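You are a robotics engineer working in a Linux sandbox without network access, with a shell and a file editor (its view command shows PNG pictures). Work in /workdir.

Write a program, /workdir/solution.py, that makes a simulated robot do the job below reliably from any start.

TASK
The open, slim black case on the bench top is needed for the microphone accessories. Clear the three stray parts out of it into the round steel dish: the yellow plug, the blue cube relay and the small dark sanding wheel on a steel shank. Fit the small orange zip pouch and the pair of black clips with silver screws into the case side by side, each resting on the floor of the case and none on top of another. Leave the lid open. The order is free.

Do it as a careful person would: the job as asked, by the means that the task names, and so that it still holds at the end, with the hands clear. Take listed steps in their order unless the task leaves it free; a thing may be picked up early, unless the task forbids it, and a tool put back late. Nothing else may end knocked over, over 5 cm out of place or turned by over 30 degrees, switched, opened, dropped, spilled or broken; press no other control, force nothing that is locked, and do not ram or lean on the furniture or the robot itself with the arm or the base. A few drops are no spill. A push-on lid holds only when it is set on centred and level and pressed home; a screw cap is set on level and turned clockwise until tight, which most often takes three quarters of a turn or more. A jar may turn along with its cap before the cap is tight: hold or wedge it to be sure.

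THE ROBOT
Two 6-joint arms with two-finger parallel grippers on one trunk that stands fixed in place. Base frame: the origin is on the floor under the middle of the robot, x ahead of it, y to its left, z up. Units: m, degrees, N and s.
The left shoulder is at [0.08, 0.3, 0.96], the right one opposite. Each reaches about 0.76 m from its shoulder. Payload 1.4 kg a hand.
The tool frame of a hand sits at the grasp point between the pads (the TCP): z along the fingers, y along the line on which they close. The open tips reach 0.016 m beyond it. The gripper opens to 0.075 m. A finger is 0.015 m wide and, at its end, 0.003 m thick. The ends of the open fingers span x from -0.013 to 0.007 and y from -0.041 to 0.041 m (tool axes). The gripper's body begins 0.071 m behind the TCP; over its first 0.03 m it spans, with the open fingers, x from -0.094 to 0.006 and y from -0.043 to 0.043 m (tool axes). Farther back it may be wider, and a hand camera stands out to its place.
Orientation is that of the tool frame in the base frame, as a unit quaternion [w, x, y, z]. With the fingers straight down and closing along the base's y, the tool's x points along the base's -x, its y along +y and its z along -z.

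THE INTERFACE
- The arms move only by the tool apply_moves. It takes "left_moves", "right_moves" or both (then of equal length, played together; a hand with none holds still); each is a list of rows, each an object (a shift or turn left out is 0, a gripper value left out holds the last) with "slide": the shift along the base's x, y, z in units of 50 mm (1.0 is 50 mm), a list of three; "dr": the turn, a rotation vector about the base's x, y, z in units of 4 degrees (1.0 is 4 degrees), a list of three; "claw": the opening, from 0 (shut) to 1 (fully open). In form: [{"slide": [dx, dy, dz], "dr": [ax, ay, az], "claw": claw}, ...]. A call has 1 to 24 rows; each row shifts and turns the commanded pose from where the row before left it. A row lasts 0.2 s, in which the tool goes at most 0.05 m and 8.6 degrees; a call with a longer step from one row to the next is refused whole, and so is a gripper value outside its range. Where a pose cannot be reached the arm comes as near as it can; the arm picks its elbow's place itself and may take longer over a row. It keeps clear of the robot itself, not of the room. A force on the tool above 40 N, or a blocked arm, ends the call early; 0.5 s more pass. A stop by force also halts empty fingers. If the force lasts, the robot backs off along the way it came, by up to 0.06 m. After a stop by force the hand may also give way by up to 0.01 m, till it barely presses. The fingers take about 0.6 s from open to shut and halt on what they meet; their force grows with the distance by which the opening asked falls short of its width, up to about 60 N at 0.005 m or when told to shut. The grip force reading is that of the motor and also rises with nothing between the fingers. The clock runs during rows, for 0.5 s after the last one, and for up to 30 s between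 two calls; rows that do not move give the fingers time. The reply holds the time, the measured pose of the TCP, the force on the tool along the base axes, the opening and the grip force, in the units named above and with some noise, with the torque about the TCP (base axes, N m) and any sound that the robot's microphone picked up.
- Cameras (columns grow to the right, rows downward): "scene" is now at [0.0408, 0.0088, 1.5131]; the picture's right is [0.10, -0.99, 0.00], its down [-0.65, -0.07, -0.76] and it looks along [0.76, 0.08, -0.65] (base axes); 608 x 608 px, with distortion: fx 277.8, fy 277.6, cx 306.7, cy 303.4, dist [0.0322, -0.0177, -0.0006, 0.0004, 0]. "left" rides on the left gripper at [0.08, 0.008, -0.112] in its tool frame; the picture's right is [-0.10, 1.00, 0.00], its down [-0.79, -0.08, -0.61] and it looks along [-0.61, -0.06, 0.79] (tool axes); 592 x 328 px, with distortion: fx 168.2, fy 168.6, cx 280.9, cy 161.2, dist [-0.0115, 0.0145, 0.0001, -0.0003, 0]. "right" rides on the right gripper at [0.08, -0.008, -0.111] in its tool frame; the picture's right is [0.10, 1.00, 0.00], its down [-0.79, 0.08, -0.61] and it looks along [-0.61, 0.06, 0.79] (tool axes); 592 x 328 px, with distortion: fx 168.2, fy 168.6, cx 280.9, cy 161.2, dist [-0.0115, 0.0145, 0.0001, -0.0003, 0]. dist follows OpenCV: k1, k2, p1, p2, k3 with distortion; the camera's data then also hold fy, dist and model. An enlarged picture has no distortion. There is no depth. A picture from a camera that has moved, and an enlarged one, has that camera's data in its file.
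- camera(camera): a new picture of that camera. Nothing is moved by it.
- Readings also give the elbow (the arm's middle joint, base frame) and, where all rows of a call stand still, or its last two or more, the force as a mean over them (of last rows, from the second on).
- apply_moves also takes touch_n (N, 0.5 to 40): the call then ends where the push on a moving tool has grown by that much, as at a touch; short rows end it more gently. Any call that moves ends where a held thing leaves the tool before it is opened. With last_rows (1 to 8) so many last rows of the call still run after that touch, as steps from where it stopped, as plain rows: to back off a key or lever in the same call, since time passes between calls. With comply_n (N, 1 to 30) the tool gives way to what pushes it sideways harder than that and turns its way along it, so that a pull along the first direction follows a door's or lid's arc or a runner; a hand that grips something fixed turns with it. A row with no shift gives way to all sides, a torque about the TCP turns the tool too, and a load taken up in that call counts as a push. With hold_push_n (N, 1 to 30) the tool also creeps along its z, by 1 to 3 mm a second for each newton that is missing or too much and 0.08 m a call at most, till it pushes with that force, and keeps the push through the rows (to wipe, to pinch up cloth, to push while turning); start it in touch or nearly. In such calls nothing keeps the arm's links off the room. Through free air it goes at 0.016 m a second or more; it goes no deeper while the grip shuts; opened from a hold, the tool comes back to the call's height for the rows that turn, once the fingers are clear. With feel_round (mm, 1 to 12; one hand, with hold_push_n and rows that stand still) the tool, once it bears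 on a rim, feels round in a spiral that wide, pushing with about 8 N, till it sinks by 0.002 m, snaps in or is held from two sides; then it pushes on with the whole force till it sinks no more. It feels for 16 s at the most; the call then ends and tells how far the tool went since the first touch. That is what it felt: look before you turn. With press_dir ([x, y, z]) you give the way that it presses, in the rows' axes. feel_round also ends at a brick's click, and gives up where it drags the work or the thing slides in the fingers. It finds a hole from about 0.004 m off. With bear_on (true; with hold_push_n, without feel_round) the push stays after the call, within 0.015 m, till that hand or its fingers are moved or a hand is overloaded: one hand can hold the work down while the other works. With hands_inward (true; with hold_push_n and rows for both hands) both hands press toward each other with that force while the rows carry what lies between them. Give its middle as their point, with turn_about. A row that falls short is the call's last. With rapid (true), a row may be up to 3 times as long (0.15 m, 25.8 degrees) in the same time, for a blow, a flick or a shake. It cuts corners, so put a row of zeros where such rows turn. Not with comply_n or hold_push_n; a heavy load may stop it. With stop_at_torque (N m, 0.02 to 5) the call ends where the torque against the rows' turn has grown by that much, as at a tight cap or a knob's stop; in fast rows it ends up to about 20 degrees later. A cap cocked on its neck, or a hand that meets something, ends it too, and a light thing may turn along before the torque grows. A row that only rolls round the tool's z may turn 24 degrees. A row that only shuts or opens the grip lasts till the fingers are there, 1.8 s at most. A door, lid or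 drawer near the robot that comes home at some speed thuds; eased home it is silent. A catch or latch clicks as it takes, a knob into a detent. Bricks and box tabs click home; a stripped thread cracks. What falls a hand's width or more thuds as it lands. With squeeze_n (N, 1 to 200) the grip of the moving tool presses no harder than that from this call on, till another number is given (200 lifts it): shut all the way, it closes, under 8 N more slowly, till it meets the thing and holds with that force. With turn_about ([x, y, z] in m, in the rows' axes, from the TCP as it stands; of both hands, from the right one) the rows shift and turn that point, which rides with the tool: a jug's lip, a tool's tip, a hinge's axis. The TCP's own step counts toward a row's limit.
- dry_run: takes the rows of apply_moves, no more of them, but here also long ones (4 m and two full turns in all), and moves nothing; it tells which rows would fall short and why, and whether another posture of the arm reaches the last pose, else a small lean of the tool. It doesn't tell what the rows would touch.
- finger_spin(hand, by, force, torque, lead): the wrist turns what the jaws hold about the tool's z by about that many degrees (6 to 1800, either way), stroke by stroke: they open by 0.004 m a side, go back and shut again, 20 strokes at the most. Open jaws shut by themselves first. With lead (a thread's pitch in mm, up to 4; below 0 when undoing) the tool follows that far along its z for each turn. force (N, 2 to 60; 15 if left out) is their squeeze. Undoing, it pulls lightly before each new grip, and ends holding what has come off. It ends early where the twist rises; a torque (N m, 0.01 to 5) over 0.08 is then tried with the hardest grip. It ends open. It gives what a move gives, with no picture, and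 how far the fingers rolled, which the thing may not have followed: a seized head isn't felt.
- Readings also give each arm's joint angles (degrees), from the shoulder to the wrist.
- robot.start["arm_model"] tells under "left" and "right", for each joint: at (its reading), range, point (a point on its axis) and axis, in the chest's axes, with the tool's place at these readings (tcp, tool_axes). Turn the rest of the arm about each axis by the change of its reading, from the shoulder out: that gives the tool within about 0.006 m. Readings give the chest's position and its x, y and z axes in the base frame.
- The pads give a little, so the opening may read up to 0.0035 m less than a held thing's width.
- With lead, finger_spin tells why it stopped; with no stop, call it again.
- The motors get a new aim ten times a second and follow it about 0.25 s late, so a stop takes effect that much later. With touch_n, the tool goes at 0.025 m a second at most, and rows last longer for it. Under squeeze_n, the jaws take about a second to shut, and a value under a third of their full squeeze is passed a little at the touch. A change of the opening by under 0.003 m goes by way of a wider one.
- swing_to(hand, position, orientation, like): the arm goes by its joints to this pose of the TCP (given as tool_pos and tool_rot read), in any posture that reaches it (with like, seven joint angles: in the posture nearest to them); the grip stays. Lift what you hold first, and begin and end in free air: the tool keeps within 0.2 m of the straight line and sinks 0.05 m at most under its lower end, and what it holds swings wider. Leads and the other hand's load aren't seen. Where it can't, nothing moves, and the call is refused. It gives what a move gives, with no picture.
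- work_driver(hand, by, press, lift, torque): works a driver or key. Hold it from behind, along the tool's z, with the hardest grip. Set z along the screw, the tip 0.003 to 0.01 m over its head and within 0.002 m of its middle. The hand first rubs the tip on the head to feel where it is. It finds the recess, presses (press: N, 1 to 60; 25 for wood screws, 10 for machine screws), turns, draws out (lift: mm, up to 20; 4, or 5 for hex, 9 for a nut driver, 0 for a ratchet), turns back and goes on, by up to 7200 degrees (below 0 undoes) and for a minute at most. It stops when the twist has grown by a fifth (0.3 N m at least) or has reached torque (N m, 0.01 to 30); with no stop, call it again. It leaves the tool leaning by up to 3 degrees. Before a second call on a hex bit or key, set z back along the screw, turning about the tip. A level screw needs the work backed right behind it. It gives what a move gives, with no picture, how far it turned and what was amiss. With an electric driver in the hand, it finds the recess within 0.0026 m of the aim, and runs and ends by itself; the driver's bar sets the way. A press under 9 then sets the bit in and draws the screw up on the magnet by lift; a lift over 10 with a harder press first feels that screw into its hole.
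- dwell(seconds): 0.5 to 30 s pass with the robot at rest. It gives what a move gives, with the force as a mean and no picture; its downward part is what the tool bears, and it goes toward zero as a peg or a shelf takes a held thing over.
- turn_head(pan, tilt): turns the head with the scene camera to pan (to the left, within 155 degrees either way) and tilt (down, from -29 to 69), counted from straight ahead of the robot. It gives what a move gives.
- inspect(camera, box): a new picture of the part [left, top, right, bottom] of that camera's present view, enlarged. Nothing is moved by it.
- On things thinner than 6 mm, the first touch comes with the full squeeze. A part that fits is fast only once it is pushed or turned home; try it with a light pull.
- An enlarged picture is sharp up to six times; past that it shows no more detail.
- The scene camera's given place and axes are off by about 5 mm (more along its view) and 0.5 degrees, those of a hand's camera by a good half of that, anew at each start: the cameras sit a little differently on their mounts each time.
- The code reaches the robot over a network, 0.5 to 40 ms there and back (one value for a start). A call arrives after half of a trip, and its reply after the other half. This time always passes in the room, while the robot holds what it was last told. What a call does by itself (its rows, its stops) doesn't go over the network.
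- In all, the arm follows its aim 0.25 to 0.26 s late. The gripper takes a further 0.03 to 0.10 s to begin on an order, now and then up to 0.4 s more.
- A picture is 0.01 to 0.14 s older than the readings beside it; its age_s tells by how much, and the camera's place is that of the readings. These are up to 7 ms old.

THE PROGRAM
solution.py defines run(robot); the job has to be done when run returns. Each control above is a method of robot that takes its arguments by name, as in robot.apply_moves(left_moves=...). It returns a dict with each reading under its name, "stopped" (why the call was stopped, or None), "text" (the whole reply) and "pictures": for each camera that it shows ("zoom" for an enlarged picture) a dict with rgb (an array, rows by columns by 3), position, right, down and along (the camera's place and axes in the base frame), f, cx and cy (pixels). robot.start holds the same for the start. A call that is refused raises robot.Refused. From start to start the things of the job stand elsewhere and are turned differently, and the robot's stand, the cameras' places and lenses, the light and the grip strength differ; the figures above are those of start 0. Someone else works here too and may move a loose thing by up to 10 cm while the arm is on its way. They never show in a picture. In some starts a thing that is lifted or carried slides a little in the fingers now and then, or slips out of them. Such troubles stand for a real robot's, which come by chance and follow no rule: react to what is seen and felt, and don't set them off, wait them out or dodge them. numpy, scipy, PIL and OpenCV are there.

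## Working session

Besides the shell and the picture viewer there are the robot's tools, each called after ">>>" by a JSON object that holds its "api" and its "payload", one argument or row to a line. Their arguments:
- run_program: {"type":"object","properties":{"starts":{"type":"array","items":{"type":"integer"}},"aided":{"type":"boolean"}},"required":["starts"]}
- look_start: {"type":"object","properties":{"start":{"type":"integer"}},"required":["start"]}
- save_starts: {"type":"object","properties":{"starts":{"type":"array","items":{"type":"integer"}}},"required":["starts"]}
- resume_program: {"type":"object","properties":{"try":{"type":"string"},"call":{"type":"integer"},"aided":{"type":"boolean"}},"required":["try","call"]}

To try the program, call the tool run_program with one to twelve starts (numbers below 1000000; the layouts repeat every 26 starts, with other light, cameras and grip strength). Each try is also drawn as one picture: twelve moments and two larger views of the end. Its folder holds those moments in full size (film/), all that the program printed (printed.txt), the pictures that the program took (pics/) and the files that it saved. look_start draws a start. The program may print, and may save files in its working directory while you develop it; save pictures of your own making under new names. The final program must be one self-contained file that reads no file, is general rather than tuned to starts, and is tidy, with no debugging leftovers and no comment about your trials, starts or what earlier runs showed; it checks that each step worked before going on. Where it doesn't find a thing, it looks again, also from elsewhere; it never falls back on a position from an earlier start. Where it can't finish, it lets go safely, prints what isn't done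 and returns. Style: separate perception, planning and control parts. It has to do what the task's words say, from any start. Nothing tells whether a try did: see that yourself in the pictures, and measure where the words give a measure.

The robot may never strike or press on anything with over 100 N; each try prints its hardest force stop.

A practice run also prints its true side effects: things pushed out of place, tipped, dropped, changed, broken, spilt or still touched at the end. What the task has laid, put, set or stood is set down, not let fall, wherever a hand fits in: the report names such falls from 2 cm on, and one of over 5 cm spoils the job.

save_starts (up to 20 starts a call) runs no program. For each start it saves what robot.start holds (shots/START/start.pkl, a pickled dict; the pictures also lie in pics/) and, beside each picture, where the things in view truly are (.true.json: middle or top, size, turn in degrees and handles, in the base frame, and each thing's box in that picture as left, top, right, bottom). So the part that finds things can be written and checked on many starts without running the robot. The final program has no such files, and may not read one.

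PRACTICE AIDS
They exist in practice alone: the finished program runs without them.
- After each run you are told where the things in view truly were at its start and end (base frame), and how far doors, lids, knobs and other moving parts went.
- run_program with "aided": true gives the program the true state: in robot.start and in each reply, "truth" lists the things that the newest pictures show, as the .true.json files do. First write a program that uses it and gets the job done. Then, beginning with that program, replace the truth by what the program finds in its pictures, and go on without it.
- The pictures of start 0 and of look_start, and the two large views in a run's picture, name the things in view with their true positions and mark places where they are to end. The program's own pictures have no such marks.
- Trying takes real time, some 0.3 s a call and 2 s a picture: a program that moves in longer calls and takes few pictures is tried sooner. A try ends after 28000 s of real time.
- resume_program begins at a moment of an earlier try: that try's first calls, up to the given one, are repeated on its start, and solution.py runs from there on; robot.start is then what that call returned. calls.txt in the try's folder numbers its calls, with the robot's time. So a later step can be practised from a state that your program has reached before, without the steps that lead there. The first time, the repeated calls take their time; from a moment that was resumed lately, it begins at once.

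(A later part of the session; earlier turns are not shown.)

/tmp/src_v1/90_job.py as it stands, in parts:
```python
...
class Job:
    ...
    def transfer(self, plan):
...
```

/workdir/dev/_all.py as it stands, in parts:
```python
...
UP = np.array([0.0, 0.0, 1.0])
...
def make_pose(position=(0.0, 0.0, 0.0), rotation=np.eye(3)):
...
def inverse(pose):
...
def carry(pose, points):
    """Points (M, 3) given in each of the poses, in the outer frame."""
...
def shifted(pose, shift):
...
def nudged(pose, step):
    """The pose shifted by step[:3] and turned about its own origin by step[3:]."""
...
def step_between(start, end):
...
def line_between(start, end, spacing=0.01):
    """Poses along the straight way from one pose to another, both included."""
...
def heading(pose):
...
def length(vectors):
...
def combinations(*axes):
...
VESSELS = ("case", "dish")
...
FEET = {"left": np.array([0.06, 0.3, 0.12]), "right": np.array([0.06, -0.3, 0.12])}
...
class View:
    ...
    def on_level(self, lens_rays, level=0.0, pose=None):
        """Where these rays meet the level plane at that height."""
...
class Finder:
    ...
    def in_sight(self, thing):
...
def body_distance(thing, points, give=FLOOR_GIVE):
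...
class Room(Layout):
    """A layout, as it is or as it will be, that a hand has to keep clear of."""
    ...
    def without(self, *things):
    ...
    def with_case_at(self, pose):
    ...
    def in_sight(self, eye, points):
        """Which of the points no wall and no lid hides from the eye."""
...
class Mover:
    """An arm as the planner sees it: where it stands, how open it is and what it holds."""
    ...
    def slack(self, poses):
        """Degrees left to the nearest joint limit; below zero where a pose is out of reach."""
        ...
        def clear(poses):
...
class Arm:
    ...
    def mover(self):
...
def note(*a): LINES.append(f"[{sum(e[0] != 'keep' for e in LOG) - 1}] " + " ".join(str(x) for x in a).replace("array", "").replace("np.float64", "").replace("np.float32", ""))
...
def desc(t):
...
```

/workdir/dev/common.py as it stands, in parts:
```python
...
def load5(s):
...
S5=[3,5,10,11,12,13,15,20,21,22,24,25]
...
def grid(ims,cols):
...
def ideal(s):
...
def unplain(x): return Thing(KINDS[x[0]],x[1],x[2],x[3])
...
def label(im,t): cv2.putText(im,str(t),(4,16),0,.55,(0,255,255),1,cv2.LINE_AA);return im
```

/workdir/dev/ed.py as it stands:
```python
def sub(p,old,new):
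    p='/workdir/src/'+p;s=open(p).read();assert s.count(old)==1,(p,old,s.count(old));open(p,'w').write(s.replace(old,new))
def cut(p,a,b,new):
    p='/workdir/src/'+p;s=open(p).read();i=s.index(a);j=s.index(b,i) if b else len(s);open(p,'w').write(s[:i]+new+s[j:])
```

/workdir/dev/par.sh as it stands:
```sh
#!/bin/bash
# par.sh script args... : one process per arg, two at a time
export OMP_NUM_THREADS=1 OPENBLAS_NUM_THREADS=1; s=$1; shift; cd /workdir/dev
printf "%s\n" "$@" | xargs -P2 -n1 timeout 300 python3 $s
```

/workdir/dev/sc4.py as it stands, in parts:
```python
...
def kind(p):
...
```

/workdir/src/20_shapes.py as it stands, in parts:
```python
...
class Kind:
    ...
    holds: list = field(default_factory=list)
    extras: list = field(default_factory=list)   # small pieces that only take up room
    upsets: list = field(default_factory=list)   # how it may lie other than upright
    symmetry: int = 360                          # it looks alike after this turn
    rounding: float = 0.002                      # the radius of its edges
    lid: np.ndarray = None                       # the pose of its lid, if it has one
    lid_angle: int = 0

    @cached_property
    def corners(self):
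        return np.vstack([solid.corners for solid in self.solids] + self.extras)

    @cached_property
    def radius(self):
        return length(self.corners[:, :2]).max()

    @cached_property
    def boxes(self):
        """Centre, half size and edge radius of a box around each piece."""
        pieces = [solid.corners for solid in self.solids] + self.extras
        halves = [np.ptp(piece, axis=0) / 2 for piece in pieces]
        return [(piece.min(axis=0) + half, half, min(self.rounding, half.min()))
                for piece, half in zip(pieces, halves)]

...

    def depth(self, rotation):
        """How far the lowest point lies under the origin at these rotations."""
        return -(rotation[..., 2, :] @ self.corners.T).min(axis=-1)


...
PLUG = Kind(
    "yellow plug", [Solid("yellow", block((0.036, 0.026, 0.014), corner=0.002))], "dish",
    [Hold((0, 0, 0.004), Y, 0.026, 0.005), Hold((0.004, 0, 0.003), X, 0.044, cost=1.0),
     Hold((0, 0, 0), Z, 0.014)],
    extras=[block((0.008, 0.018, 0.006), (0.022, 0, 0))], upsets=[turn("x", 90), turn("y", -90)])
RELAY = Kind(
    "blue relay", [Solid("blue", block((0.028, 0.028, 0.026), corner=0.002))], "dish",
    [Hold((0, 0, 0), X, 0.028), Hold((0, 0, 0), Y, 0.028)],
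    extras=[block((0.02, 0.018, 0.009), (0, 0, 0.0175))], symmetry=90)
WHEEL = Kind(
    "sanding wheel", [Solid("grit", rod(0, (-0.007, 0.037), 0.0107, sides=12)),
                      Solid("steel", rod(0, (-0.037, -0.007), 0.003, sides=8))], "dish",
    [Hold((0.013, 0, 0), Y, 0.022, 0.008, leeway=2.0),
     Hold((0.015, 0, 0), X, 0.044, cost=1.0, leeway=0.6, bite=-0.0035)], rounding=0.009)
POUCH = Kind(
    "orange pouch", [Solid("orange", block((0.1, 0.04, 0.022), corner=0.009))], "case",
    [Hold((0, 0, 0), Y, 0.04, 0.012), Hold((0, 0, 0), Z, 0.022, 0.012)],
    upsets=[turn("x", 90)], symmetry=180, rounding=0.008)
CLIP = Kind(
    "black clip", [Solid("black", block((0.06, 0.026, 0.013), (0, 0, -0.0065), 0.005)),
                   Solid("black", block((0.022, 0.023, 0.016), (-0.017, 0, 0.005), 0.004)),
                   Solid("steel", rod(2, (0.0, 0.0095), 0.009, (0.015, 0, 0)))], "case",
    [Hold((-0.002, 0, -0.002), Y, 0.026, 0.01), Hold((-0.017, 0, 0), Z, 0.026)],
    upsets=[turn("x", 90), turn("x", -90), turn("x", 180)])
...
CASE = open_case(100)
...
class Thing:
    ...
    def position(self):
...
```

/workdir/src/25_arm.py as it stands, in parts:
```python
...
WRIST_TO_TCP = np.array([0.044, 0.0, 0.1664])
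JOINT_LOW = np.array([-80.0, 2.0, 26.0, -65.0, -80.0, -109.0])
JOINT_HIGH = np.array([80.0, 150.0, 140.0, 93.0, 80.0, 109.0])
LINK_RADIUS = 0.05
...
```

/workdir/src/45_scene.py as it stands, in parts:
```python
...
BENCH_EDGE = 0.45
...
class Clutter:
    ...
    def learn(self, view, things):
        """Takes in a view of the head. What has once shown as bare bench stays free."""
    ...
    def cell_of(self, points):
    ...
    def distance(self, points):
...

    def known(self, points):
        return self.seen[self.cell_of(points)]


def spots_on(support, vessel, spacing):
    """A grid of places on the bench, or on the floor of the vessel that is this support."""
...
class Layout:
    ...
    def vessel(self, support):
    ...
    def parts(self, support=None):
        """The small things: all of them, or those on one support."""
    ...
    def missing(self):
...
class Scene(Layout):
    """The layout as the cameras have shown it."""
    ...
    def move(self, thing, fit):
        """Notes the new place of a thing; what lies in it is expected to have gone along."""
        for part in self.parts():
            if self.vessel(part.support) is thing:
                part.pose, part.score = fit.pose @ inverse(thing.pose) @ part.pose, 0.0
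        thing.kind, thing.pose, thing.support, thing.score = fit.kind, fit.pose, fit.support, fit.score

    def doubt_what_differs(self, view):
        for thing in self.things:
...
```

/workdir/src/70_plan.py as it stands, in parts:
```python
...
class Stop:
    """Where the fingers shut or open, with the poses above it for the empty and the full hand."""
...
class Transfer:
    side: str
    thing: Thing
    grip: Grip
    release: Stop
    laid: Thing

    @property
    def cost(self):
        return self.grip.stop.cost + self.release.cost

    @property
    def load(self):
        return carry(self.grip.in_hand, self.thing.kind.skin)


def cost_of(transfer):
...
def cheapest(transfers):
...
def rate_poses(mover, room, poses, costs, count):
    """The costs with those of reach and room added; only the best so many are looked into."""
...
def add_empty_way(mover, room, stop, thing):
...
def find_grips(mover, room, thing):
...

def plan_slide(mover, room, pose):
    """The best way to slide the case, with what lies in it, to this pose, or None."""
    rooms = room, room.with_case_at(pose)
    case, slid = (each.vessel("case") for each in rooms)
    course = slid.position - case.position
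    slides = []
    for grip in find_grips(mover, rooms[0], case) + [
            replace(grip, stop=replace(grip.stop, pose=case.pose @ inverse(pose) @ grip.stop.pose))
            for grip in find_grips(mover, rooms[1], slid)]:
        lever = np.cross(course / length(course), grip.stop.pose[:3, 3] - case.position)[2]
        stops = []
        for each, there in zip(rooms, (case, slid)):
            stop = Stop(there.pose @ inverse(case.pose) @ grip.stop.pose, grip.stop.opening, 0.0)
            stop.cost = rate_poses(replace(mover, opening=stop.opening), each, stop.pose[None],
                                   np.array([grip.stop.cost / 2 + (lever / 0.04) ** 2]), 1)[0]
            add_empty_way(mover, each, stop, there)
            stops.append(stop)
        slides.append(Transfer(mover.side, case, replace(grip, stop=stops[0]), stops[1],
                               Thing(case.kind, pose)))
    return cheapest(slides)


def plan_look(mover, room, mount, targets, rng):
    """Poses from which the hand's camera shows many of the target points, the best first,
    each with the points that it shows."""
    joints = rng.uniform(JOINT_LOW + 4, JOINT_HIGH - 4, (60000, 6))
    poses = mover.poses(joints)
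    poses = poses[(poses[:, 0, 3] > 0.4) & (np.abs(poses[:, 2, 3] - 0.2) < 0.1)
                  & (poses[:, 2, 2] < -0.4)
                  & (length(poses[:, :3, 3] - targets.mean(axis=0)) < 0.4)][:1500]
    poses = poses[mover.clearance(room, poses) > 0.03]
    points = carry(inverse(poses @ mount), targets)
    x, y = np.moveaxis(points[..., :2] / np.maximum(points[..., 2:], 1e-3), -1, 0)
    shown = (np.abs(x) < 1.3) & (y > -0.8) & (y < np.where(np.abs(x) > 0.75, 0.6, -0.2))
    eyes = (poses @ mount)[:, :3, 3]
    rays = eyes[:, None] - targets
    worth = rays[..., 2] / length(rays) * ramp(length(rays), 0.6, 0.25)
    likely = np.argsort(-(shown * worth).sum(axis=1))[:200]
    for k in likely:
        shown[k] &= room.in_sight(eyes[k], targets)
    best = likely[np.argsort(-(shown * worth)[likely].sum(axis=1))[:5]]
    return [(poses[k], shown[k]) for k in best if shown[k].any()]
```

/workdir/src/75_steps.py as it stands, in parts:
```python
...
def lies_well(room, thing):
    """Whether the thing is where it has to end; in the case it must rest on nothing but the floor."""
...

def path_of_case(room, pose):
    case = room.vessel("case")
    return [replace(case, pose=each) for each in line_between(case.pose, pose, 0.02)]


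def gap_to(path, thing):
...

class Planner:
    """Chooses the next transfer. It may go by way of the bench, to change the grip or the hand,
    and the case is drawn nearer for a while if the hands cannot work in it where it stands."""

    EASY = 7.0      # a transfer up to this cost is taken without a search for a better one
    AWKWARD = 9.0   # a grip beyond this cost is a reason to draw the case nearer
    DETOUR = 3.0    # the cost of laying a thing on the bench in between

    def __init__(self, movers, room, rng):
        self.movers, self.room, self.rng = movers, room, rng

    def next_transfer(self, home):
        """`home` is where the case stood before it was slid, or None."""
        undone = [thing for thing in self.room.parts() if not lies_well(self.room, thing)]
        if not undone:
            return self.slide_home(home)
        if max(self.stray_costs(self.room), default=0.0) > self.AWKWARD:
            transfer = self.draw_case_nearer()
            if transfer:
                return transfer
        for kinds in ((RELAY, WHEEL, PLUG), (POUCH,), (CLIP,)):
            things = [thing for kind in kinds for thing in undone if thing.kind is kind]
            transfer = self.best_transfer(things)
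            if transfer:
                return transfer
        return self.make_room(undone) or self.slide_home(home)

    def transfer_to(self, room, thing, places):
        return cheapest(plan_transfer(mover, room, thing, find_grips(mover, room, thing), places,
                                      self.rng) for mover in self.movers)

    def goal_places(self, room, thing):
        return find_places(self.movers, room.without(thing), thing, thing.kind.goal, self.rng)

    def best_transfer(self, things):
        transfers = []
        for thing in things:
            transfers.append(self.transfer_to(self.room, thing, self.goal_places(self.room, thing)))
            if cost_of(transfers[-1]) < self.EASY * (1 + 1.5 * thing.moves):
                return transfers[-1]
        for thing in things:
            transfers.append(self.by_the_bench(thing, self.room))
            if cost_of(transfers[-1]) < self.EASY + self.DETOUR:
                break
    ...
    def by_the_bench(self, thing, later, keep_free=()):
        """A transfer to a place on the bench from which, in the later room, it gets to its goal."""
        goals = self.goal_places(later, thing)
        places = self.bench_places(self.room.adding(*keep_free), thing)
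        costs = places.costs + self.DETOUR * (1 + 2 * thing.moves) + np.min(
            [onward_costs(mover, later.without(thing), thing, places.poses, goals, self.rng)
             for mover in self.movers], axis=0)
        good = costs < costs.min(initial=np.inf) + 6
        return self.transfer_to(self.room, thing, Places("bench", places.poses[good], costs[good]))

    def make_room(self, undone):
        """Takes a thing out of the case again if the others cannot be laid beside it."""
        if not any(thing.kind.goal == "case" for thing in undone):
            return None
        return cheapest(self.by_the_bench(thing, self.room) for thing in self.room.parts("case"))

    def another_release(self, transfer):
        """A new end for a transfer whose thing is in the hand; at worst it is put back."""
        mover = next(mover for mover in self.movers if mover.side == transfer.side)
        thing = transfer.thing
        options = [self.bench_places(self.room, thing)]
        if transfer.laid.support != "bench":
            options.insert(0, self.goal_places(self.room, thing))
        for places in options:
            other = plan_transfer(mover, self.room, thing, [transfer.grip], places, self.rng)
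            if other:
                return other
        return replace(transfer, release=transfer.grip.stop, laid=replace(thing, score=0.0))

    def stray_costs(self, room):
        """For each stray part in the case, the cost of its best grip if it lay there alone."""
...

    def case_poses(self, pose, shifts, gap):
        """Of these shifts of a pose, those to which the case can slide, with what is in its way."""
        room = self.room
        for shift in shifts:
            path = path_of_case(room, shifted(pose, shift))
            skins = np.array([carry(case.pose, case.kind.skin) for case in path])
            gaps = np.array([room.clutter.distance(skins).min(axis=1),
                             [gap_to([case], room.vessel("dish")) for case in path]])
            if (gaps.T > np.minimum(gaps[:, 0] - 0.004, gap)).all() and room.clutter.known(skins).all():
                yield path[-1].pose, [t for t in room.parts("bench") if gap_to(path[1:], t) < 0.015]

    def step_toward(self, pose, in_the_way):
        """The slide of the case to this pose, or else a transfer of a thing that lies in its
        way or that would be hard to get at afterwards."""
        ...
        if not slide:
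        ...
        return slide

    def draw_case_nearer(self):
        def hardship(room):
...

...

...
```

```bash
cd /workdir/dev && cat > e.py <<'E'
from ed import *
sub('45_scene.py','''    def known(self, points):
        return self.seen[self.cell_of(points)]
''','''    def known(self, points):
        """False where the clutter might go on behind something that hides the bench."""
        return self.seen[self.cell_of(points)] | (self.distance(points) > 0.07)
''')
cut('70_plan.py','def plan_slide','def plan_look','''def plan_slide(mover, room, pose):
    """The best way to slide the case, with what lies in it, to this pose, or None."""
    rooms = room, room.with_case_at(pose)
    case, slid = (each.vessel("case") for each in rooms)
    course, path = step_between(case.pose, pose), line_between(case.pose, pose) @ inverse(case.pose)
    pull = course[:3] / length(course * [1, 1, 0, 0, 0, 0.1])
    slides = []
    for grip in find_grips(mover, rooms[0], case) + [
            replace(grip, stop=replace(grip.stop, pose=inverse(path[-1]) @ grip.stop.pose))
            for grip in find_grips(mover, rooms[1], slid)]:
        lever = np.cross(pull, grip.stop.pose[:3, 3] - case.position)[2]
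        if mover.slack(path @ grip.stop.pose).min() < 0:
            continue
        stops = [Stop(end @ grip.stop.pose, grip.stop.opening, 0.0) for end in path[[0, -1]]]
        for stop, each in zip(stops, rooms):
            stop.cost = rate_poses(replace(mover, opening=stop.opening), each, stop.pose[None],
                                   np.array([grip.stop.cost / 2 + (lever / 0.06) ** 2]), 1)[0]
            add_empty_way(mover, each, stop, each.vessel("case"))
        slides.append(Transfer(mover.side, case, replace(grip, stop=stops[0]), stops[1],
                               Thing(case.kind, pose, moves=case.moves + 1)))
    return cheapest(slides)


''')
sub('45_scene.py','''        thing.kind, thing.pose, thing.support, thing.score = fit.kind, fit.pose, fit.support, fit.score
''','''        thing.kind, thing.pose, thing.support, thing.score = fit.kind, fit.pose, fit.support, fit.score
        thing.moves = max(thing.moves, fit.moves)
''')
cut('75_steps.py','class Planner','    def transfer_to','''class Planner:
    """Chooses the next transfer. It may go by way of the bench, to change the grip or the hand.
    If the hands cannot work in the case where it stands, it is drawn nearer or turned for a while."""

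    EASY = 7.0      # a transfer up to this cost is taken without a search for a better one
    AWKWARD = 9.0   # a grip beyond this cost is a reason to move the case
    DETOUR = 3.0    # the cost of laying a thing on the bench in between
    MOST_MOVES = 3  # after so many moves a thing makes no more detours

    def __init__(self, movers, room, eye, rng):
        self.movers, self.room, self.eye, self.rng = movers, room, eye, rng

    def next_transfer(self, home):
        """`home` is where the case stood before it was slid, or None."""
        def undone(*kinds):
            return [thing for kind in kinds for thing in room.parts()
                    if thing.kind is kind and not lies_well(room, thing)]

        def options():
            if strays or room.missing() or undone(POUCH, CLIP):
                if self.lid_in_the_way(room) or max(self.stray_costs(room), default=0) > self.AWKWARD:
                    yield self.move_case()
            yield self.best_transfer(strays)
            if strays:
                yield self.move_case(at_any_rate=True)
            yield self.best_transfer(undone(POUCH))
            yield self.best_transfer(undone(CLIP))
            if undone(POUCH, CLIP):
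                yield self.make_room()
            yield self.slide_home(home)

        room = self.room
        strays = undone(RELAY, WHEEL, PLUG)
        return next(filter(None, options()), None)

''')
sub('75_steps.py','''        goals = self.goal_places(later, thing)
''','''        if thing.moves >= self.MOST_MOVES:
            return None
        goals = self.goal_places(later, thing)
''')
cut('75_steps.py','    def make_room','    def another_release','''    def make_room(self):
        """Takes a thing out of the case again, as the others cannot be laid beside it."""
        return cheapest(self.by_the_bench(thing, self.room) for thing in self.room.parts("case"))

''')
cut('75_steps.py','    def case_poses','    def step_toward','''    def lid_in_the_way(self, room):
        floor = spots_on("case", room.vessel("case"), 0.012) + 0.012 * UP
        return room.in_sight(self.eye, floor).mean() < 0.8

    def in_the_way(self, pose, gap):
        """The loose things that keep the case from sliding to this pose; None if fixed ones do."""
        room, path = self.room, path_of_case(self.room, pose)
        skins = np.array([carry(case.pose, case.kind.corners) for case in path])
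        gaps = np.array([room.clutter.distance(skins).min(axis=1),
                         [gap_to([case], room.vessel("dish")) for case in path]])
        if (gaps.T > np.minimum(gaps[:, 0] - 0.004, gap)).all() and room.clutter.known(skins).all():
            return [thing for thing in room.parts("bench") if gap_to(path[1:], thing) < 0.015]
        return None

''')
cut('75_steps.py','    def draw_case_nearer',None,'''    def move_case(self, at_any_rate=False):
        """A step toward a pose of the case in which its inside is easier to get at."""
        def hardship(room):
            return sum(cost + 10 * (cost > self.AWKWARD - 2) for cost in self.stray_costs(room))

        case, hidden, options = self.room.vessel("case"), self.lid_in_the_way(self.room), []
        if case.moves >= self.MOST_MOVES:
            return None
        turns, shares = ((-100, -80, -60, 60, 80, 100), (1, 0.5)) if hidden else ([0], (1, 0.7, 0.35))
        for angle, share, aside in combinations(turns, shares, 0.035 * np.arange(-3, 3)):
            turned = nudged(case.pose, (0, aside, 0, 0, 0, np.radians(angle)))
            ahead = carry(turned, CASE.solids[0].corners)[:, 0].min() - BENCH_EDGE - 0.018
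            pose = shifted(turned, (-share * ahead, 0, 0))
            later, in_the_way = self.room.with_case_at(pose), self.in_the_way(pose, 0.012)
            if in_the_way is not None and displacement(case.pose, pose) > 0.015 and (
                    not self.lid_in_the_way(later)):
                options.append((hardship(later) + self.DETOUR * len(in_the_way)
                                + 25 * displacement(case.pose, pose), pose, in_the_way))
        now = np.inf if hidden or at_any_rate else hardship(self.room)
        note("   nearer", round(now, 1), len(options), [(round(o[0], 1), (o[1][:2, 3] * 1e3).round(), heading(o[1]).round(), len(o[2])) for o in sorted(options, key=lambda o: o[0])[:3]])  #dev
        steps = (self.step_toward(pose, in_the_way) for cost, pose, in_the_way
                 in sorted(options, key=lambda option: option[0])[:6] if cost < now)
        return next(filter(None, steps), None)

    def slide_home(self, home):
        case = self.room.vessel("case")
        if home is None or displacement(case.pose, home) < 0.03 or case.moves >= 2 * self.MOST_MOVES:
            return None
        for shift in combinations((-0.005, -0.02), (0, 0.015, -0.015), [0]):
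            pose = shifted(home, shift)
            in_the_way = self.in_the_way(pose, -0.003)
            step = None if in_the_way is None else self.step_toward(pose, in_the_way)
            if step:
                return step
        return None


''')
sub('75_steps.py','def path_of_case','''def displacement(pose, other):
    """How far the case goes from one pose to the other, with its turn counted in."""
    return length(step_between(pose, other) * [1, 1, 0, 0, 0, 0.1])


def path_of_case''')
sub('70_plan.py','''    course, path = step_between(case.pose, pose), line_between(case.pose, pose) @ inverse(case.pose)
    pull = course[:3] / length(course * [1, 1, 0, 0, 0, 0.1])
''','''    path = line_between(case.pose, pose) @ inverse(case.pose)
    pull = (slid.position - case.position) / displacement(case.pose, pose)
''')
sub('75_steps.py','carry(case.pose, case.kind.corners) for case in path','carry(case.pose, case.kind.outline) for case in path')
sub('20_shapes.py','''    def depth(self''','''    @cached_property
    def outline(self):
        """Points around it as seen from above."""
        ring = self.corners[ConvexHull(self.corners[:, :2]).vertices] * [1, 1, 0]
        return np.vstack([np.linspace(a, b, int(length(b - a) / 0.01) + 1, endpoint=False)
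                          for a, b in zip(ring, np.roll(ring, -1, axis=0))])

    def depth(self''')
E
python3 e.py; cat >> common.py <<'E'
def real(s):
    """first head view of run 005 with ideal strays"""
    L,v,T=load5(s);v.hidden=v.on_level(v.all_rays)[...,0]<BENCH_EDGE
    _,v.pose,_,_,th,P=pickle.load(open(f'/workdir/dev/sc/sc{s}.pkl','rb'));S=Scene([unplain(x) for x in th]);c=S.things[0]
    S.clutter.learn(v,S.things)
    if S.missing(): S.things+=[Thing(k,c.pose@make_pose((x,-.025,.014+z)),'case') for k,x,z in((RELAY,.01,.013),(WHEEL,.077,.011),(PLUG,-.045,.007))]
    return S
EYE=np.array([.05,0,.67])
E
mkdir -p sc; cp /tmp/sc*.pkl sc/; cat > plan1.py <<'E'
from common import *
rng=np.random.default_rng(0)
for s in map(int,sys.argv[1:]):
    S=real(s) if s in S5 else ideal(s);t0=time.time();o='';home=None;LINES.clear();c=S.things[0];o=f'{c.position[:2]} {heading(c.pose):.0f}'
    for _ in range(18):
        t=Planner([Mover(k,make_pose()) for k in FEET],Room(S.things,S.clutter),EYE,rng).next_transfer(home)
        if t is None: break
        o+=' | '+(desc(t) if t.cost>(10 if t.laid.support=="bench" else 7) or not t.thing.kind.goal else f'{t.thing.kind.name[-5:]}>{t.laid.support[0]} {t.side[0]}{t.cost:.0f}')
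        if not t.thing.kind.goal:
            home=t.thing.pose if home is None else home;S.move(t.thing,t.laid);o+=f' h{heading(c.pose):.0f}'
        else: S.things.remove(t.thing);S.things.append(t.laid)
    R=Room(S.things,S.clutter)
    print(s,f'{time.time()-t0:.0f}s','UNDONE',[t.kind.name for t in S.parts() if not lies_well(R,t)],o,LINES[:1],flush=True)
E
time ./par.sh plan1.py 5 10 15 20 2>&1 | sort -n | cut -c1-1200
```

```text
5 112s UNDONE ['sanding wheel', 'orange pouch'] [0.67 0.09] 92 | pouch>b l6 |  clip>b l8 |  clip>b l7 | case>bench(607,59) r 4.4+4.3 [b-15 t61 w26|b-15 t61] h32 | case>bench(607,94) r 1.9+1.9 [b0 t45 w9|b0 t45] h32 |  plug>d r3 | relay>dish(562,-137) l 4.2+3.3 [b-10 t41 w28|b5 t49] | case>bench(607,59) r 0.8+0.8 [b0 t45 w9|b0 t45] h32 | pouch>bench(538,240) l 0.3+12.3 [b0 t25 w40|b1 t24] | pouch>bench(533,247) l 0.0+19.1 [b0 t10 w40|b-0 t10] |  clip>bench(511,384) l 0.4+11.4 [b0 t30 w26|b3 t29] |  clip>c l7 |  clip>bench(507,314) l 0.4+13.1 [b0 t30 w26|b-2 t30] |  clip>case(604,63) l 2.8+6.7 [b0 t50 w26|b-6 t45] | case>bench(664,94) r 4.5+5.0 [b-15 t56 w26|b-15 t56] h92 ['[-1]    nearer inf 1 [((57.4), ([607.,  59.]), (32.0), 2)]']
10 29s UNDONE ['orange pouch', 'black clip', 'black clip', 'blue relay', 'sanding wheel', 'yellow plug'] [0.64 0.21] 98 ['[-1]    nearer inf 0 []']
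15 21s UNDONE ['orange pouch', 'black clip', 'black clip', 'blue relay', 'sanding wheel', 'yellow plug'] [0.64 0.18] 79 ['[-1]    nearer inf 0 []']
20 93s UNDONE ['orange pouch', 'black clip'] [0.65 0.2 ] 100 | pouch>b l8 |  clip>b l7 |  clip>b l7 | case>bench(602,131) l 10.8+10.7 [b-25 t25 w26|b-25 t25] h40 | relay>d l6 |  plug>d r6 | case>bench(602,166) l 1.9+1.9 [b-10 t27 w26|b-10 t27] h40 | wheel>bench(575,-22) l 3.8+9.7 [b-10 t46 w22|b-1 t46] | wheel>d r6 | pouch>bench(534,333) l 0.6+10.6 [b0 t35 w40|b1 t38] | pouch>bench(528,331) l 0.8+17.2 [b0 t40 w40|b1 t42] |  clip>c l2 |  clip>bench(501,424) l 0.6+11.6 [b0 t35 w26|b1 t37] |  clip>bench(521,401) l 0.6+17.9 [b0 t35 w26|b-0 t36] |  clip>bench(573,-8) l 1.1+17.4 [b0 t45 w26|b1 t43] |  clip>c l2 ['[-1]    nearer inf 2 [((20.1), ([602., 131.]), (40.0), 2), ((24.0), ([602.,  96.]), (40.0), 2)]']
real	2m25.793s
user	4m14.755s
sys	0m1.505s
```

```bash
cd /workdir/dev && cat > cl1.py <<'E'
from common import *
def topview(S,extra=()):
    C=S.clutter;im=np.full(C.free.shape+(3,),90,np.uint8);im[C.seen]=255;im[~C.seen&(C.distances>.07)]=190;im[C.distances<0]=(0,0,200)
    for t in list(S.things)+list(extra):
        for so in t.kind.solids:
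            p=(carry(t.pose,so.corners)[:,:2]-C.cells[0,0,:2])/C.CELL;cv2.polylines(im,[cv2.convexHull(p[:,::-1].astype(np.int32))],True,(255,0,0) if t in S.things else (0,160,0))
    return im[::-1,::-1][30:290,100:500].copy()
if __name__=='__main__':
  ims=[]
  for s in (5,10,15,20,13,24):
    S=real(s);ims.append(label(topview(S),s))
  cv2.imwrite('../v/a.png',grid(ims,3))
E
python3 cl1.py
```

```text
(no output)
```

View /workdir/v/a.png

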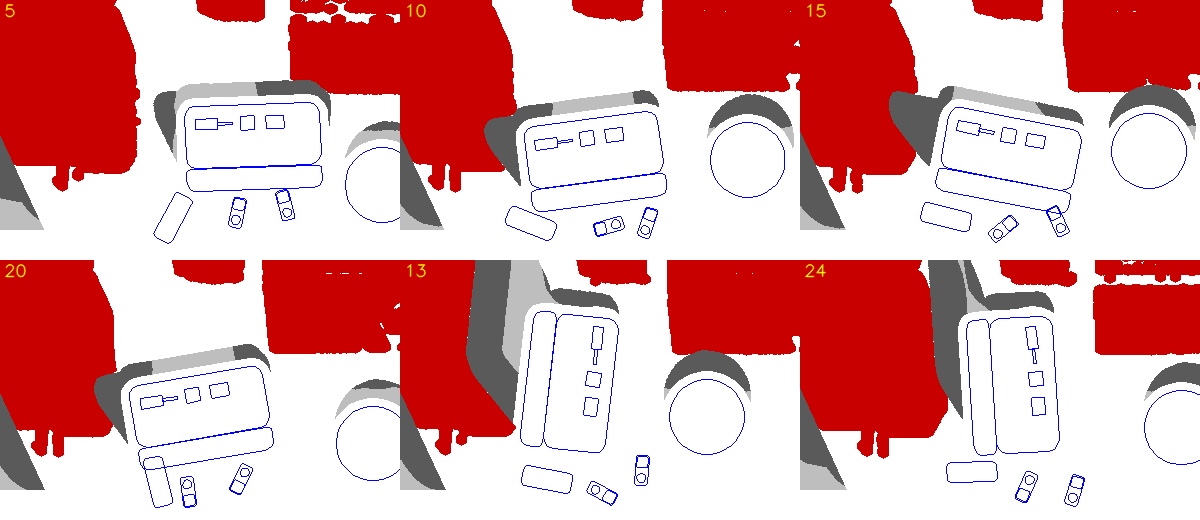

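```bash
cd /workdir/dev && cat > e.py <<'E'
from ed import *
sub('70_plan.py','''    laid: Thing

''','''    laid: Thing
    path: np.ndarray = None  # of the tool, if the thing is slid

''')
cut('70_plan.py','def plan_slide','def plan_look','''def displacement(pose, other):
    """How far the case goes from one pose to the other, with its turn counted in."""
    return length(step_between(pose, other) * [1, 1, 0, 0, 0, 0.1])


def plan_slide(mover, room, path):
    """The best way to slide the case, with what lies in it, through these poses, or None."""
    rooms = room, room.with_case_at(path[-1])
    case, slid = (each.vessel("case") for each in rooms)
    shifts, slides = path @ inverse(case.pose), []
    pull = (slid.position - case.position) / displacement(case.pose, slid.pose)
    for grip in find_grips(mover, rooms[0], case) + [
            replace(grip, stop=replace(grip.stop, pose=inverse(shifts[-1]) @ grip.stop.pose))
            for grip in find_grips(mover, rooms[1], slid)]:
        lever = np.cross(pull, grip.stop.pose[:3, 3] - case.position)[2]
        way = shifts @ grip.stop.pose
        if mover.slack(way).min() < 0:
            continue
        first, last = stops = [Stop(pose, grip.stop.opening, 0.0) for pose in way[[0, -1]]]
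        for stop, each in zip(stops, rooms):
            stop.cost = rate_poses(replace(mover, opening=stop.opening), each, stop.pose[None],
                                   np.array([grip.stop.cost / 2 + (lever / 0.05) ** 2]), 1)[0]
            add_empty_way(mover, each, stop, each.vessel("case"))
        slides.append(Transfer(mover.side, case, replace(grip, stop=first), last,
                               Thing(case.kind, slid.pose, moves=case.moves + 1), way))
    return cheapest(slides)


''')
cut('75_steps.py','def displacement','class Planner','''def paths_of_case(start, end):
    """Ways to slide from one pose to another: to some place, turning there, and on."""
    for pivot in ((end[0, 3], start[1, 3], 0), end[:3, 3], start[:3, 3]):
        stops = start, make_pose(pivot, start[:3, :3]), make_pose(pivot, end[:3, :3]), end
        yield np.concatenate([line_between(a, b) for a, b in itertools.pairwise(stops)
                              if displacement(a, b) > 1e-4])


def gap_to(case, path, thing):
    """For each pose on its path, how near the case comes to the thing."""
    points = carry(inverse(path), carry(thing.pose, thing.kind.outline) * [1, 1, 0])
    return np.min([body_distance(replace(case, pose=make_pose()), points + UP * height, 0.0)
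                   for height in (0.01, 0.04)], axis=(0, 2))


''')
cut('75_steps.py','    def in_the_way','    def move_case','''    def path_to(self, pose, gap):
        """A path on which the case keeps this gap to the dish and to the clutter, or None."""
        case, dish = map(self.room.vessel, VESSELS)
        paths = list(paths_of_case(case.pose, pose))
        if abs(step_between(case.pose, pose)[5]) < 0.4:
            paths.insert(0, line_between(case.pose, pose))
        for path in paths:
            outlines = carry(path, case.kind.outline)
            gaps = np.column_stack([self.room.clutter.distance(outlines).min(axis=1),
                                    gap_to(case, path, dish)])
            if (gaps > np.minimum(gaps[0] - 0.004, gap)).all() and self.room.clutter.known(outlines).all():
                return path
        return None

    def in_the_way(self, path):
        return [thing for thing in self.room.parts("bench")
                if gap_to(self.room.vessel("case"), path[2:], thing).min() < 0.015]

    def step_along(self, path):
        """The slide of the case along this path, or else a transfer of a thing that lies in its
        way or that would be hard to get at afterwards."""
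        in_the_way = self.in_the_way(path)
        room = self.room.without(*in_the_way)
        slide = cheapest(plan_slide(mover, room, path) for mover in self.movers)
        if cost_of(slide) > 2 * self.AWKWARD:
            return None
        later = room.without(*room.parts("case")).with_case_at(path[-1])
        swept = [replace(slide.thing, pose=pose) for pose in path[::-2]]
        for thing in sorted(self.room.parts("bench"), key=lambda thing: -thing.kind.radius):
            if thing in in_the_way or not thing.moves and 2 * self.EASY < cost_of(
                    self.transfer_to(later, thing, self.goal_places(later, thing))):
                clearing = self.by_the_bench(thing, later, swept)
                if clearing:
                    return clearing
        return None if in_the_way else slide

''')
cut('75_steps.py','            later, in_the_way = self.room.with_case_at',None,'''            later = self.room.with_case_at(pose)
            if displacement(case.pose, pose) > 0.02 and not self.lid_in_the_way(later):
                path = self.path_to(pose, 0.012)
                if path is not None:
                    options.append((hardship(later) + self.DETOUR * len(self.in_the_way(path))
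                                    + 25 * displacement(case.pose, pose), path))
        now = np.inf if hidden or at_any_rate else hardship(self.room)
        note("   nearer", round(now, 1), len(options), [(round(o[0], 1), (o[1][-1][:2, 3] * 1e3).round(), heading(o[1][-1]).round()) for o in sorted(options, key=lambda o: o[0])[:3]])  #dev
        steps = (self.step_along(path) for cost, path
                 in sorted(options, key=lambda option: option[0])[:6] if cost < now)
        return next(filter(None, steps), None)

    def slide_home(self, home):
        case = self.room.vessel("case")
        if home is None or displacement(case.pose, home) < 0.03 or case.moves >= 2 * self.MOST_MOVES:
            return None
        paths = (self.path_to(shifted(home, shift), gap) for gap in (0.01, 0.0)
                 for shift in combinations((-0.005, -0.015), (0, -0.015, 0.015), [0]))
        return next(filter(None, (self.step_along(path) for path in paths if path is not None)), None)


''')
E
python3 e.py; python3 - <<'E'
import pickle
s=pickle.load(open('/workdir/shots/0/start.pkl','rb'))
m=s['arm_model']['left'];print([j['range'] for j in (m['joints'] if 'joints' in m else m)] if not isinstance(m,dict) or 'joints' in m else m)
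E
time ./par.sh plan1.py 5 10 15 20 2>&1 | sort -n | cut -c1-1200
```

```text
{'at': [0.26, 26.79, 0.0, 93.21, 59.96, 90.42, -0.28], 'range': [[-148.0, 173.0], [-88.0, 118.0], [0.0, 0.0], [2.0, 175.0], [-88.0, 88.0], [2.0, 178.0], [-118.0, 118.0]], 'point': [[0.06, 0.3, -0.0409], [0.08, 0.2999, 0.0], [0.08, 0.2999, 0.0], [0.199, 0.2993, 0.2357], [0.4412, 0.2982, 0.1652], [0.4807, 0.2981, 0.0912], [0.4413, 0.2985, 0.0559]], 'axis': [[0.0, 0.0, -1.0], [0.0046, 1.0, 0.0], [0.0, 0.0, 0.0], [0.0046, 1.0, 0.0], [0.0046, 1.0, 0.0], [1.0, -0.0046, 0.0009], [-0.0009, -0.0074, 1.0]], 'slides': [False, False, False, False, False, False, False], 'tcp': [0.3974, 0.2999, -0.0752], 'tool_axes': [[-1.0, 0.0094, -0.0008], [0.0094, 0.9999, 0.0074], [0.0009, 0.0074, -1.0]]}
5 22s UNDONE ['orange pouch', 'black clip', 'black clip', 'blue relay', 'sanding wheel', 'yellow plug'] [0.67 0.09] 92 ['[-1]    nearer inf 0 []']
10 37s UNDONE ['orange pouch', 'black clip', 'black clip', 'blue relay', 'sanding wheel', 'yellow plug'] [0.64 0.21] 98 ['[-1]    nearer inf 4 [((19.2), ([604., 178.]), (38.0)), ((22.4), ([604., 143.]), (38.0)), ((22.7), ([622., 178.]), (38.0))]']
15 18s UNDONE ['orange pouch', 'black clip', 'black clip', 'blue relay', 'sanding wheel', 'yellow plug'] [0.64 0.18] 79 ['[-1]    nearer inf 0 []']
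real	5m38.052s
user	6m13.938s
sys	0m0.917s
```

```bash
cd /workdir/dev && cat > e.py <<'E'
from ed import *
sub('25_arm.py','-80.0, -109.0','-80.0, -114.0');sub('25_arm.py','80.0, 109.0','80.0, 114.0')
sub('45_scene.py','self.distance(points) > 0.07','self.distance(points) > 0.05')
cut('75_steps.py','    def move_case','    def slide_home','''    def paths_nearer(self, angle, share):
        """Paths that turn the case by this angle and take it this share of the way to the front."""
        case = self.room.vessel("case")
        for aside in (0, -0.02, 0.02, -0.04, 0.04, -0.06, 0.06, -0.08):
            turned = nudged(case.pose, (0, aside, 0, 0, 0, np.radians(angle)))
            ahead = min(carry(turned, CASE.solids[0].corners)[:, 0].min() + self.OVERHANG,
                        turned[0, 3] - 0.085) - BENCH_EDGE
            pose = shifted(turned, (-share * ahead, 0, 0))
            if displacement(case.pose, pose) > 0.02 and not self.lid_in_the_way(
                    self.room.with_case_at(pose)):
                yield from self.clear_paths(pose, 0.012)[:1]

    def move_case(self, at_any_rate=False):
        """A step toward a pose of the case in which its inside is easier to get at."""
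        def hardship(room):
            return sum(cost + 10 * (cost > self.AWKWARD - 2) for cost in self.stray_costs(room))

        case, hidden = self.room.vessel("case"), self.lid_in_the_way(self.room)
        if case.moves >= self.MOST_MOVES:
            return None
        moves = (combinations((-105, -90, -75, -60, 60, 75, 90, 105), (1, 0.7)) if hidden
                 else combinations([0], (1, 0.8, 0.6, 0.35)))
        options = [(hardship(self.room.with_case_at(path[-1])) + 25 * displacement(*path[[0, -1]])
                    + self.DETOUR * len(self.in_the_way(path)), path)
                   for move in moves for path in itertools.islice(self.paths_nearer(*move), 3)]
        now = np.inf if hidden or at_any_rate else hardship(self.room)
        note("   nearer", round(now, 1), len(options), [(round(o[0], 1), (o[1][-1][:2, 3] * 1e3).round(), heading(o[1][-1]).round()) for o in sorted(options, key=lambda o: o[0])[:6]])  #dev
        steps = (self.step_along(path) for cost, path
                 in sorted(options, key=lambda option: option[0])[:8] if cost < now)
        return next(filter(None, steps), None)

''')
sub('75_steps.py','''more detours
''','''more detours
    OVERHANG = 0.03  # so far may an end of the case stand out over the bench's edge
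''')
cut('75_steps.py','    def path_to','    def in_the_way','''    def clear_paths(self, pose, gap):
        """The paths to a pose on which the case keeps this gap to the dish and to the clutter."""
        def is_clear(path):
            outlines = carry(path, case.kind.outline)
            gaps = np.column_stack([clutter.distance(outlines).min(axis=1), gap_to(case, path, dish)])
            return (gaps > np.minimum(gaps[0] - 0.004, gap)).all() and clutter.known(outlines).all()

        (case, dish), clutter = map(self.room.vessel, VESSELS), self.room.clutter
        return list(filter(is_clear, paths_of_case(case.pose, pose)))

''')
sub('75_steps.py','''another: to some place, turning there, and on."""
''','''another: straight, or with a turn on the spot in between."""
    if abs(step_between(start, end)[5]) < 0.4:
        yield line_between(start, end)
''')
cut('75_steps.py','        paths = (self.path_to',None,'''        steps = (self.step_along(path) for gap in (0.01, 0.0)
                 for shift in combinations((-0.005, -0.015), (0, -0.015, 0.015), [0])
                 for path in self.clear_paths(shifted(home, shift), gap))
        return next(filter(None, steps), None)


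''')
E
python3 e.py; cat > w3.py <<'E'
from common import *
for s in map(int,sys.argv[1:]):
    S=real(s);R=Room(S.things,S.clutter);M=[Mover(k,make_pose()) for k in FEET];Pn=Planner(M,R,EYE,np.random.default_rng(0));o=''
    for a,sh in combinations((-105,-90,-75,-60,75),(1,.7)):
        for p in itertools.islice(Pn.paths_nearer(a,sh),2):
            sl=[plan_slide(m,R.without(*R.parts('bench')),p) for m in M]
            o+=f"{s} {a} {p[-1][:2,3]} h{heading(p[-1]):.0f} {np.round(Pn.stray_costs(R.with_case_at(p[-1])),1)} {[t and desc(t)[19:] for t in sl]}\n"
    print(o)
E
time ./par.sh w3.py 5 10 15 20
```

```text
5 -105.0 [0.56 0.09] h-13 [1.6 1.8 0.9] [None, None]
5 -105.0 [0.56 0.07] h-13 [1.8 1.9 1. ] [None, None]
5 -105.0 [0.59 0.09] h-13 [1.9 3.  1. ] [None, None]
5 -105.0 [0.59 0.07] h-13 [ 2.  30.   1.1] [None, None]
5 -90.0 [0.56 0.09] h2 [1.6 1.9 1. ] [None, None]
5 -90.0 [0.56 0.07] h2 [1.8 1.9 1. ] [None, None]
5 -90.0 [0.59 0.09] h2 [2.  3.5 1.1] [None, None]
5 -90.0 [0.59 0.07] h2 [2.  6.1 1.1] [None, None]
5 -75.0 [0.56 0.09] h17 [1.8 2.  1.1] [None, 'r 5.5+5.3 [b-15 t61 w26|b-15 t61]']
5 -75.0 [0.56 0.07] h17 [2.  2.6 1.1] [None, 'r 5.1+4.9 [b-15 t61 w26|b-15 t61]']
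5 -75.0 [0.59 0.09] h17 [2.3 5.3 1.2] [None, 'r 5.0+5.8 [b-15 t61 w26|b-15 t61]']
5 -75.0 [0.59 0.07] h17 [2.3 5.9 1.4] [None, 'r 4.7+4.6 [b-15 t61 w26|b-15 t61]']
5 -60.0 [0.56 0.09] h32 [2.  2.7 1.4] ['l 14.7+14.5 [b-25 t27 w26|b-25 t27]', 'r 5.8+5.7 [b-15 t61 w26|b-15 t61]']
5 -60.0 [0.56 0.07] h32 [2.3 3.  1.2] ['l 11.2+11.6 [b-25 t27 w26|b-25 t27]', 'r 5.3+5.1 [b-15 t61 w26|b-15 t61]']
5 -60.0 [0.59 0.09] h32 [3.5 4.9 2.1] ['l 14.7+14.4 [b-25 t27 w26|b-25 t27]', 'r 5.3+5.2 [b-15 t61 w26|b-15 t61]']
5 -60.0 [0.59 0.07] h32 [3.9 5.7 1.5] ['l 14.7+14.5 [b-25 t27 w26|b-25 t27]', 'r 4.8+4.7 [b-15 t61 w26|b-15 t61]']
5 75.0 [0.56 0.09] h167 [1.1 0.2 1.4] ['l 3.0+3.0 [b15 t42 w26|b15 t42]', None]
5 75.0 [0.56 0.07] h167 [1.2 0.2 1.4] ['l 3.3+3.3 [b15 t42 w26|b15 t42]', None]
5 75.0 [0.59 0.09] h167 [1.8 0.2 2.1] ['l 2.9+2.9 [b15 t42 w26|b15 t42]', None]
5 75.0 [0.59 0.07] h167 [1.8 0.2 2.1] ['l 3.7+3.3 [b10 t56 w26|b10 t56]', None]

10 -105.0 [0.56 0.17] h-7 [1.1 1.2 0.9] [None, None]
10 -105.0 [0.56 0.15] h-7 [1.4 1.2 0.9] [None, None]
10 -105.0 [0.58 0.17] h-7 [1.6 1.7 0.9] [None, None]
10 -105.0 [0.58 0.15] h-7 [1.6 1.9 0.9] [None, None]
10 -90.0 [0.56 0.17] h8 [1.5 1.2 0.9] [' l 20.7+20.2 [b-30 t38 w9|b-30 t38]', None]
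10 -90.0 [0.56 0.15] h8 [1.6 1.2 0.9] [' l 20.7+20.2 [b-30 t38 w9|b-30 t38]', None]
10 -90.0 [0.58 0.17] h8 [1.6 1.9 0.9] [None, None]
10 -90.0 [0.58 0.15] h8 [1.8 2.  1. ] [None, None]
10 -75.0 [0.56 0.17] h23 [1.6 1.4 0.9] [' l 11.7+11.8 [b-20 t36 w26|b-20 t36]', None]
10 -75.0 [0.56 0.15] h23 [1.6 1.5 1. ] [' l 12.0+12.0 [b-20 t36 w26|b-20 t36]', None]
10 -75.0 [0.59 0.17] h23 [1.8 1.9 1. ] [' l 11.6+11.8 [b-20 t36 w26|b-20 t36]', None]
10 -75.0 [0.59 0.15] h23 [1.8 2.1 1.1] [' l 12.0+12.0 [b-20 t36 w26|b-20 t36]', None]
10 -60.0 [0.56 0.17] h38 [1.6 1.5 1. ] [' l 11.9+11.9 [b-20 t36 w26|b-20 t36]', ' r 12.3+11.5 [b-25 t63 w26|b-25 t63]']
10 -60.0 [0.56 0.15] h38 [1.6 1.6 1.1] [' l 7.1+7.3 [b-20 t22 w26|b-20 t22]', ' r 12.0+11.2 [b-25 t63 w26|b-25 t63]']
10 -60.0 [0.58 0.17] h38 [1.8 2.1 1.2] [' l 11.9+11.9 [b-20 t36 w26|b-20 t36]', ' r 12.0+11.2 [b-25 t63 w26|b-25 t63]']
10 -60.0 [0.58 0.15] h38 [2.  2.7 1.4] [' l 7.2+8.0 [b-20 t25 w26|b-20 t25]', ' r 11.9+11.1 [b-25 t63 w26|b-25 t63]']
10 75.0 [0.56 0.21] h173 [0.3 0.1 1.1] [' l 2.4+2.4 [b10 t46 w26|b10 t46]', None]
10 75.0 [0.56 0.19] h173 [0.3 0.1 1.1] [' l 2.6+2.6 [b10 t46 w26|b10 t46]', None]
10 75.0 [0.58 0.21] h173 [1.1 0.2 1.2] [' l 2.3+2.3 [b10 t46 w26|b10 t46]', None]
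10 75.0 [0.58 0.19] h173 [1.1 0.2 1.2] [' l 2.5+2.5 [b10 t46 w26|b10 t46]', None]

15 -105.0 [0.56 0.18] h-26 [1.1 0.8 0.9] [None, None]
15 -105.0 [0.56 0.16] h-26 [1.1 1.1 0.9] [None, None]
15 -105.0 [0.59 0.16] h-26 [1.6 1.5 0.9] [None, None]
15 -90.0 [0.56 0.18] h-11 [1.1 1.  0.9] [None, None]
15 -90.0 [0.56 0.16] h-11 [1.2 1.2 0.9] [None, None]
15 -90.0 [0.58 0.16] h-11 [1.6 1.8 0.9] [None, None]
15 -75.0 [0.56 0.18] h4 [1.5 1.2 0.9] [None, None]
15 -75.0 [0.56 0.16] h4 [1.5 1.2 0.9] [' l 6.2+7.6 [b-20 t32 w26|b-20 t32]', None]
15 -75.0 [0.58 0.16] h4 [1.6 1.9 0.9] [' l 6.3+8.0 [b-20 t36 w26|b-20 t36]', None]
15 -75.0 [0.58 0.14] h4 [1.8 1.9 1. ] [' l 6.1+6.8 [b-20 t36 w26|b-20 t36]', None]
15 -60.0 [0.56 0.18] h19 [1.5 1.2 0.9] [None, None]
15 -60.0 [0.56 0.16] h19 [1.6 1.5 0.9] [' l 11.7+11.8 [b-10 t36 w26|b-10 t36]', None]
15 -60.0 [0.59 0.16] h19 [1.8 2.  1. ] [' l 11.2+11.8 [b-10 t36 w26|b-10 t36]', None]
15 -60.0 [0.59 0.14] h19 [1.8 2.3 1.1] [' l 7.1+7.7 [b-20 t36 w26|b-20 t36]', ' r 18.9+19.3 [b30 t45 w9|b30 t45]']

20 -105.0 [0.56 0.16] h-5 [1.3 1.2 0.9] [None, None]
20 -105.0 [0.56 0.14] h-5 [1.6 1.2 0.9] [None, None]
20 -105.0 [0.58 0.16] h-5 [1.6 1.9 0.9] [None, None]
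20 -105.0 [0.58 0.14] h-5 [1.8 1.9 1. ] [None, None]
20 -90.0 [0.56 0.16] h10 [1.5 1.2 0.9] [None, None]
20 -90.0 [0.56 0.14] h10 [1.6 1.5 0.9] [None, None]
20 -90.0 [0.59 0.16] h10 [1.8 2.  1. ] [None, None]
20 -90.0 [0.59 0.14] h10 [1.8 2.  1. ] [None, None]
20 -75.0 [0.56 0.16] h25 [1.6 1.5 1. ] [None, None]
20 -75.0 [0.56 0.14] h25 [1.6 1.6 1. ] [' l 13.0+13.1 [b-20 t36 w26|b-20 t36]', None]
20 -75.0 [0.59 0.16] h25 [1.8 2.1 1.1] [' l 14.5+14.5 [b-25 t27 w26|b-25 t27]', None]
20 -75.0 [0.59 0.14] h25 [2.  2.6 1.2] [' l 12.8+13.3 [b-20 t36 w26|b-20 t36]', None]
20 -60.0 [0.55 0.16] h40 [1.6 1.5 1.1] [' l 9.2+9.2 [b-20 t21 w26|b-20 t21]', None]
20 -60.0 [0.55 0.14] h40 [1.8 1.7 1.2] [' l 9.2+9.2 [b-20 t21 w26|b-20 t21]', None]
20 -60.0 [0.58 0.16] h40 [2.  2.7 1.4] [' l 9.2+9.4 [b-20 t21 w26|b-20 t21]', None]
20 -60.0 [0.58 0.14] h40 [2.3 2.9 1.5] [' l 9.2+9.2 [b-20 t21 w26|b-20 t21]', None]
20 75.0 [0.56 0.2 ] h175 [0.3 0.1 1.1] [' l 1.9+1.9 [b10 t36 w26|b10 t36]', None]
20 75.0 [0.56 0.18] h175 [0.3 0.1 1.1] [' l 2.1+2.1 [b10 t36 w26|b10 t36]', None]
20 75.0 [0.58 0.2 ] h175 [1.1 0.2 1.2] [' l 1.9+1.9 [b10 t36 w26|b10 t36]', None]
20 75.0 [0.58 0.18] h175 [1.1 0.2 1.3] [' l 2.1+2.1 [b10 t36 w26|b10 t36]', None]

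real	1m2.690s
user	1m50.875s
sys	0m0.612s
```

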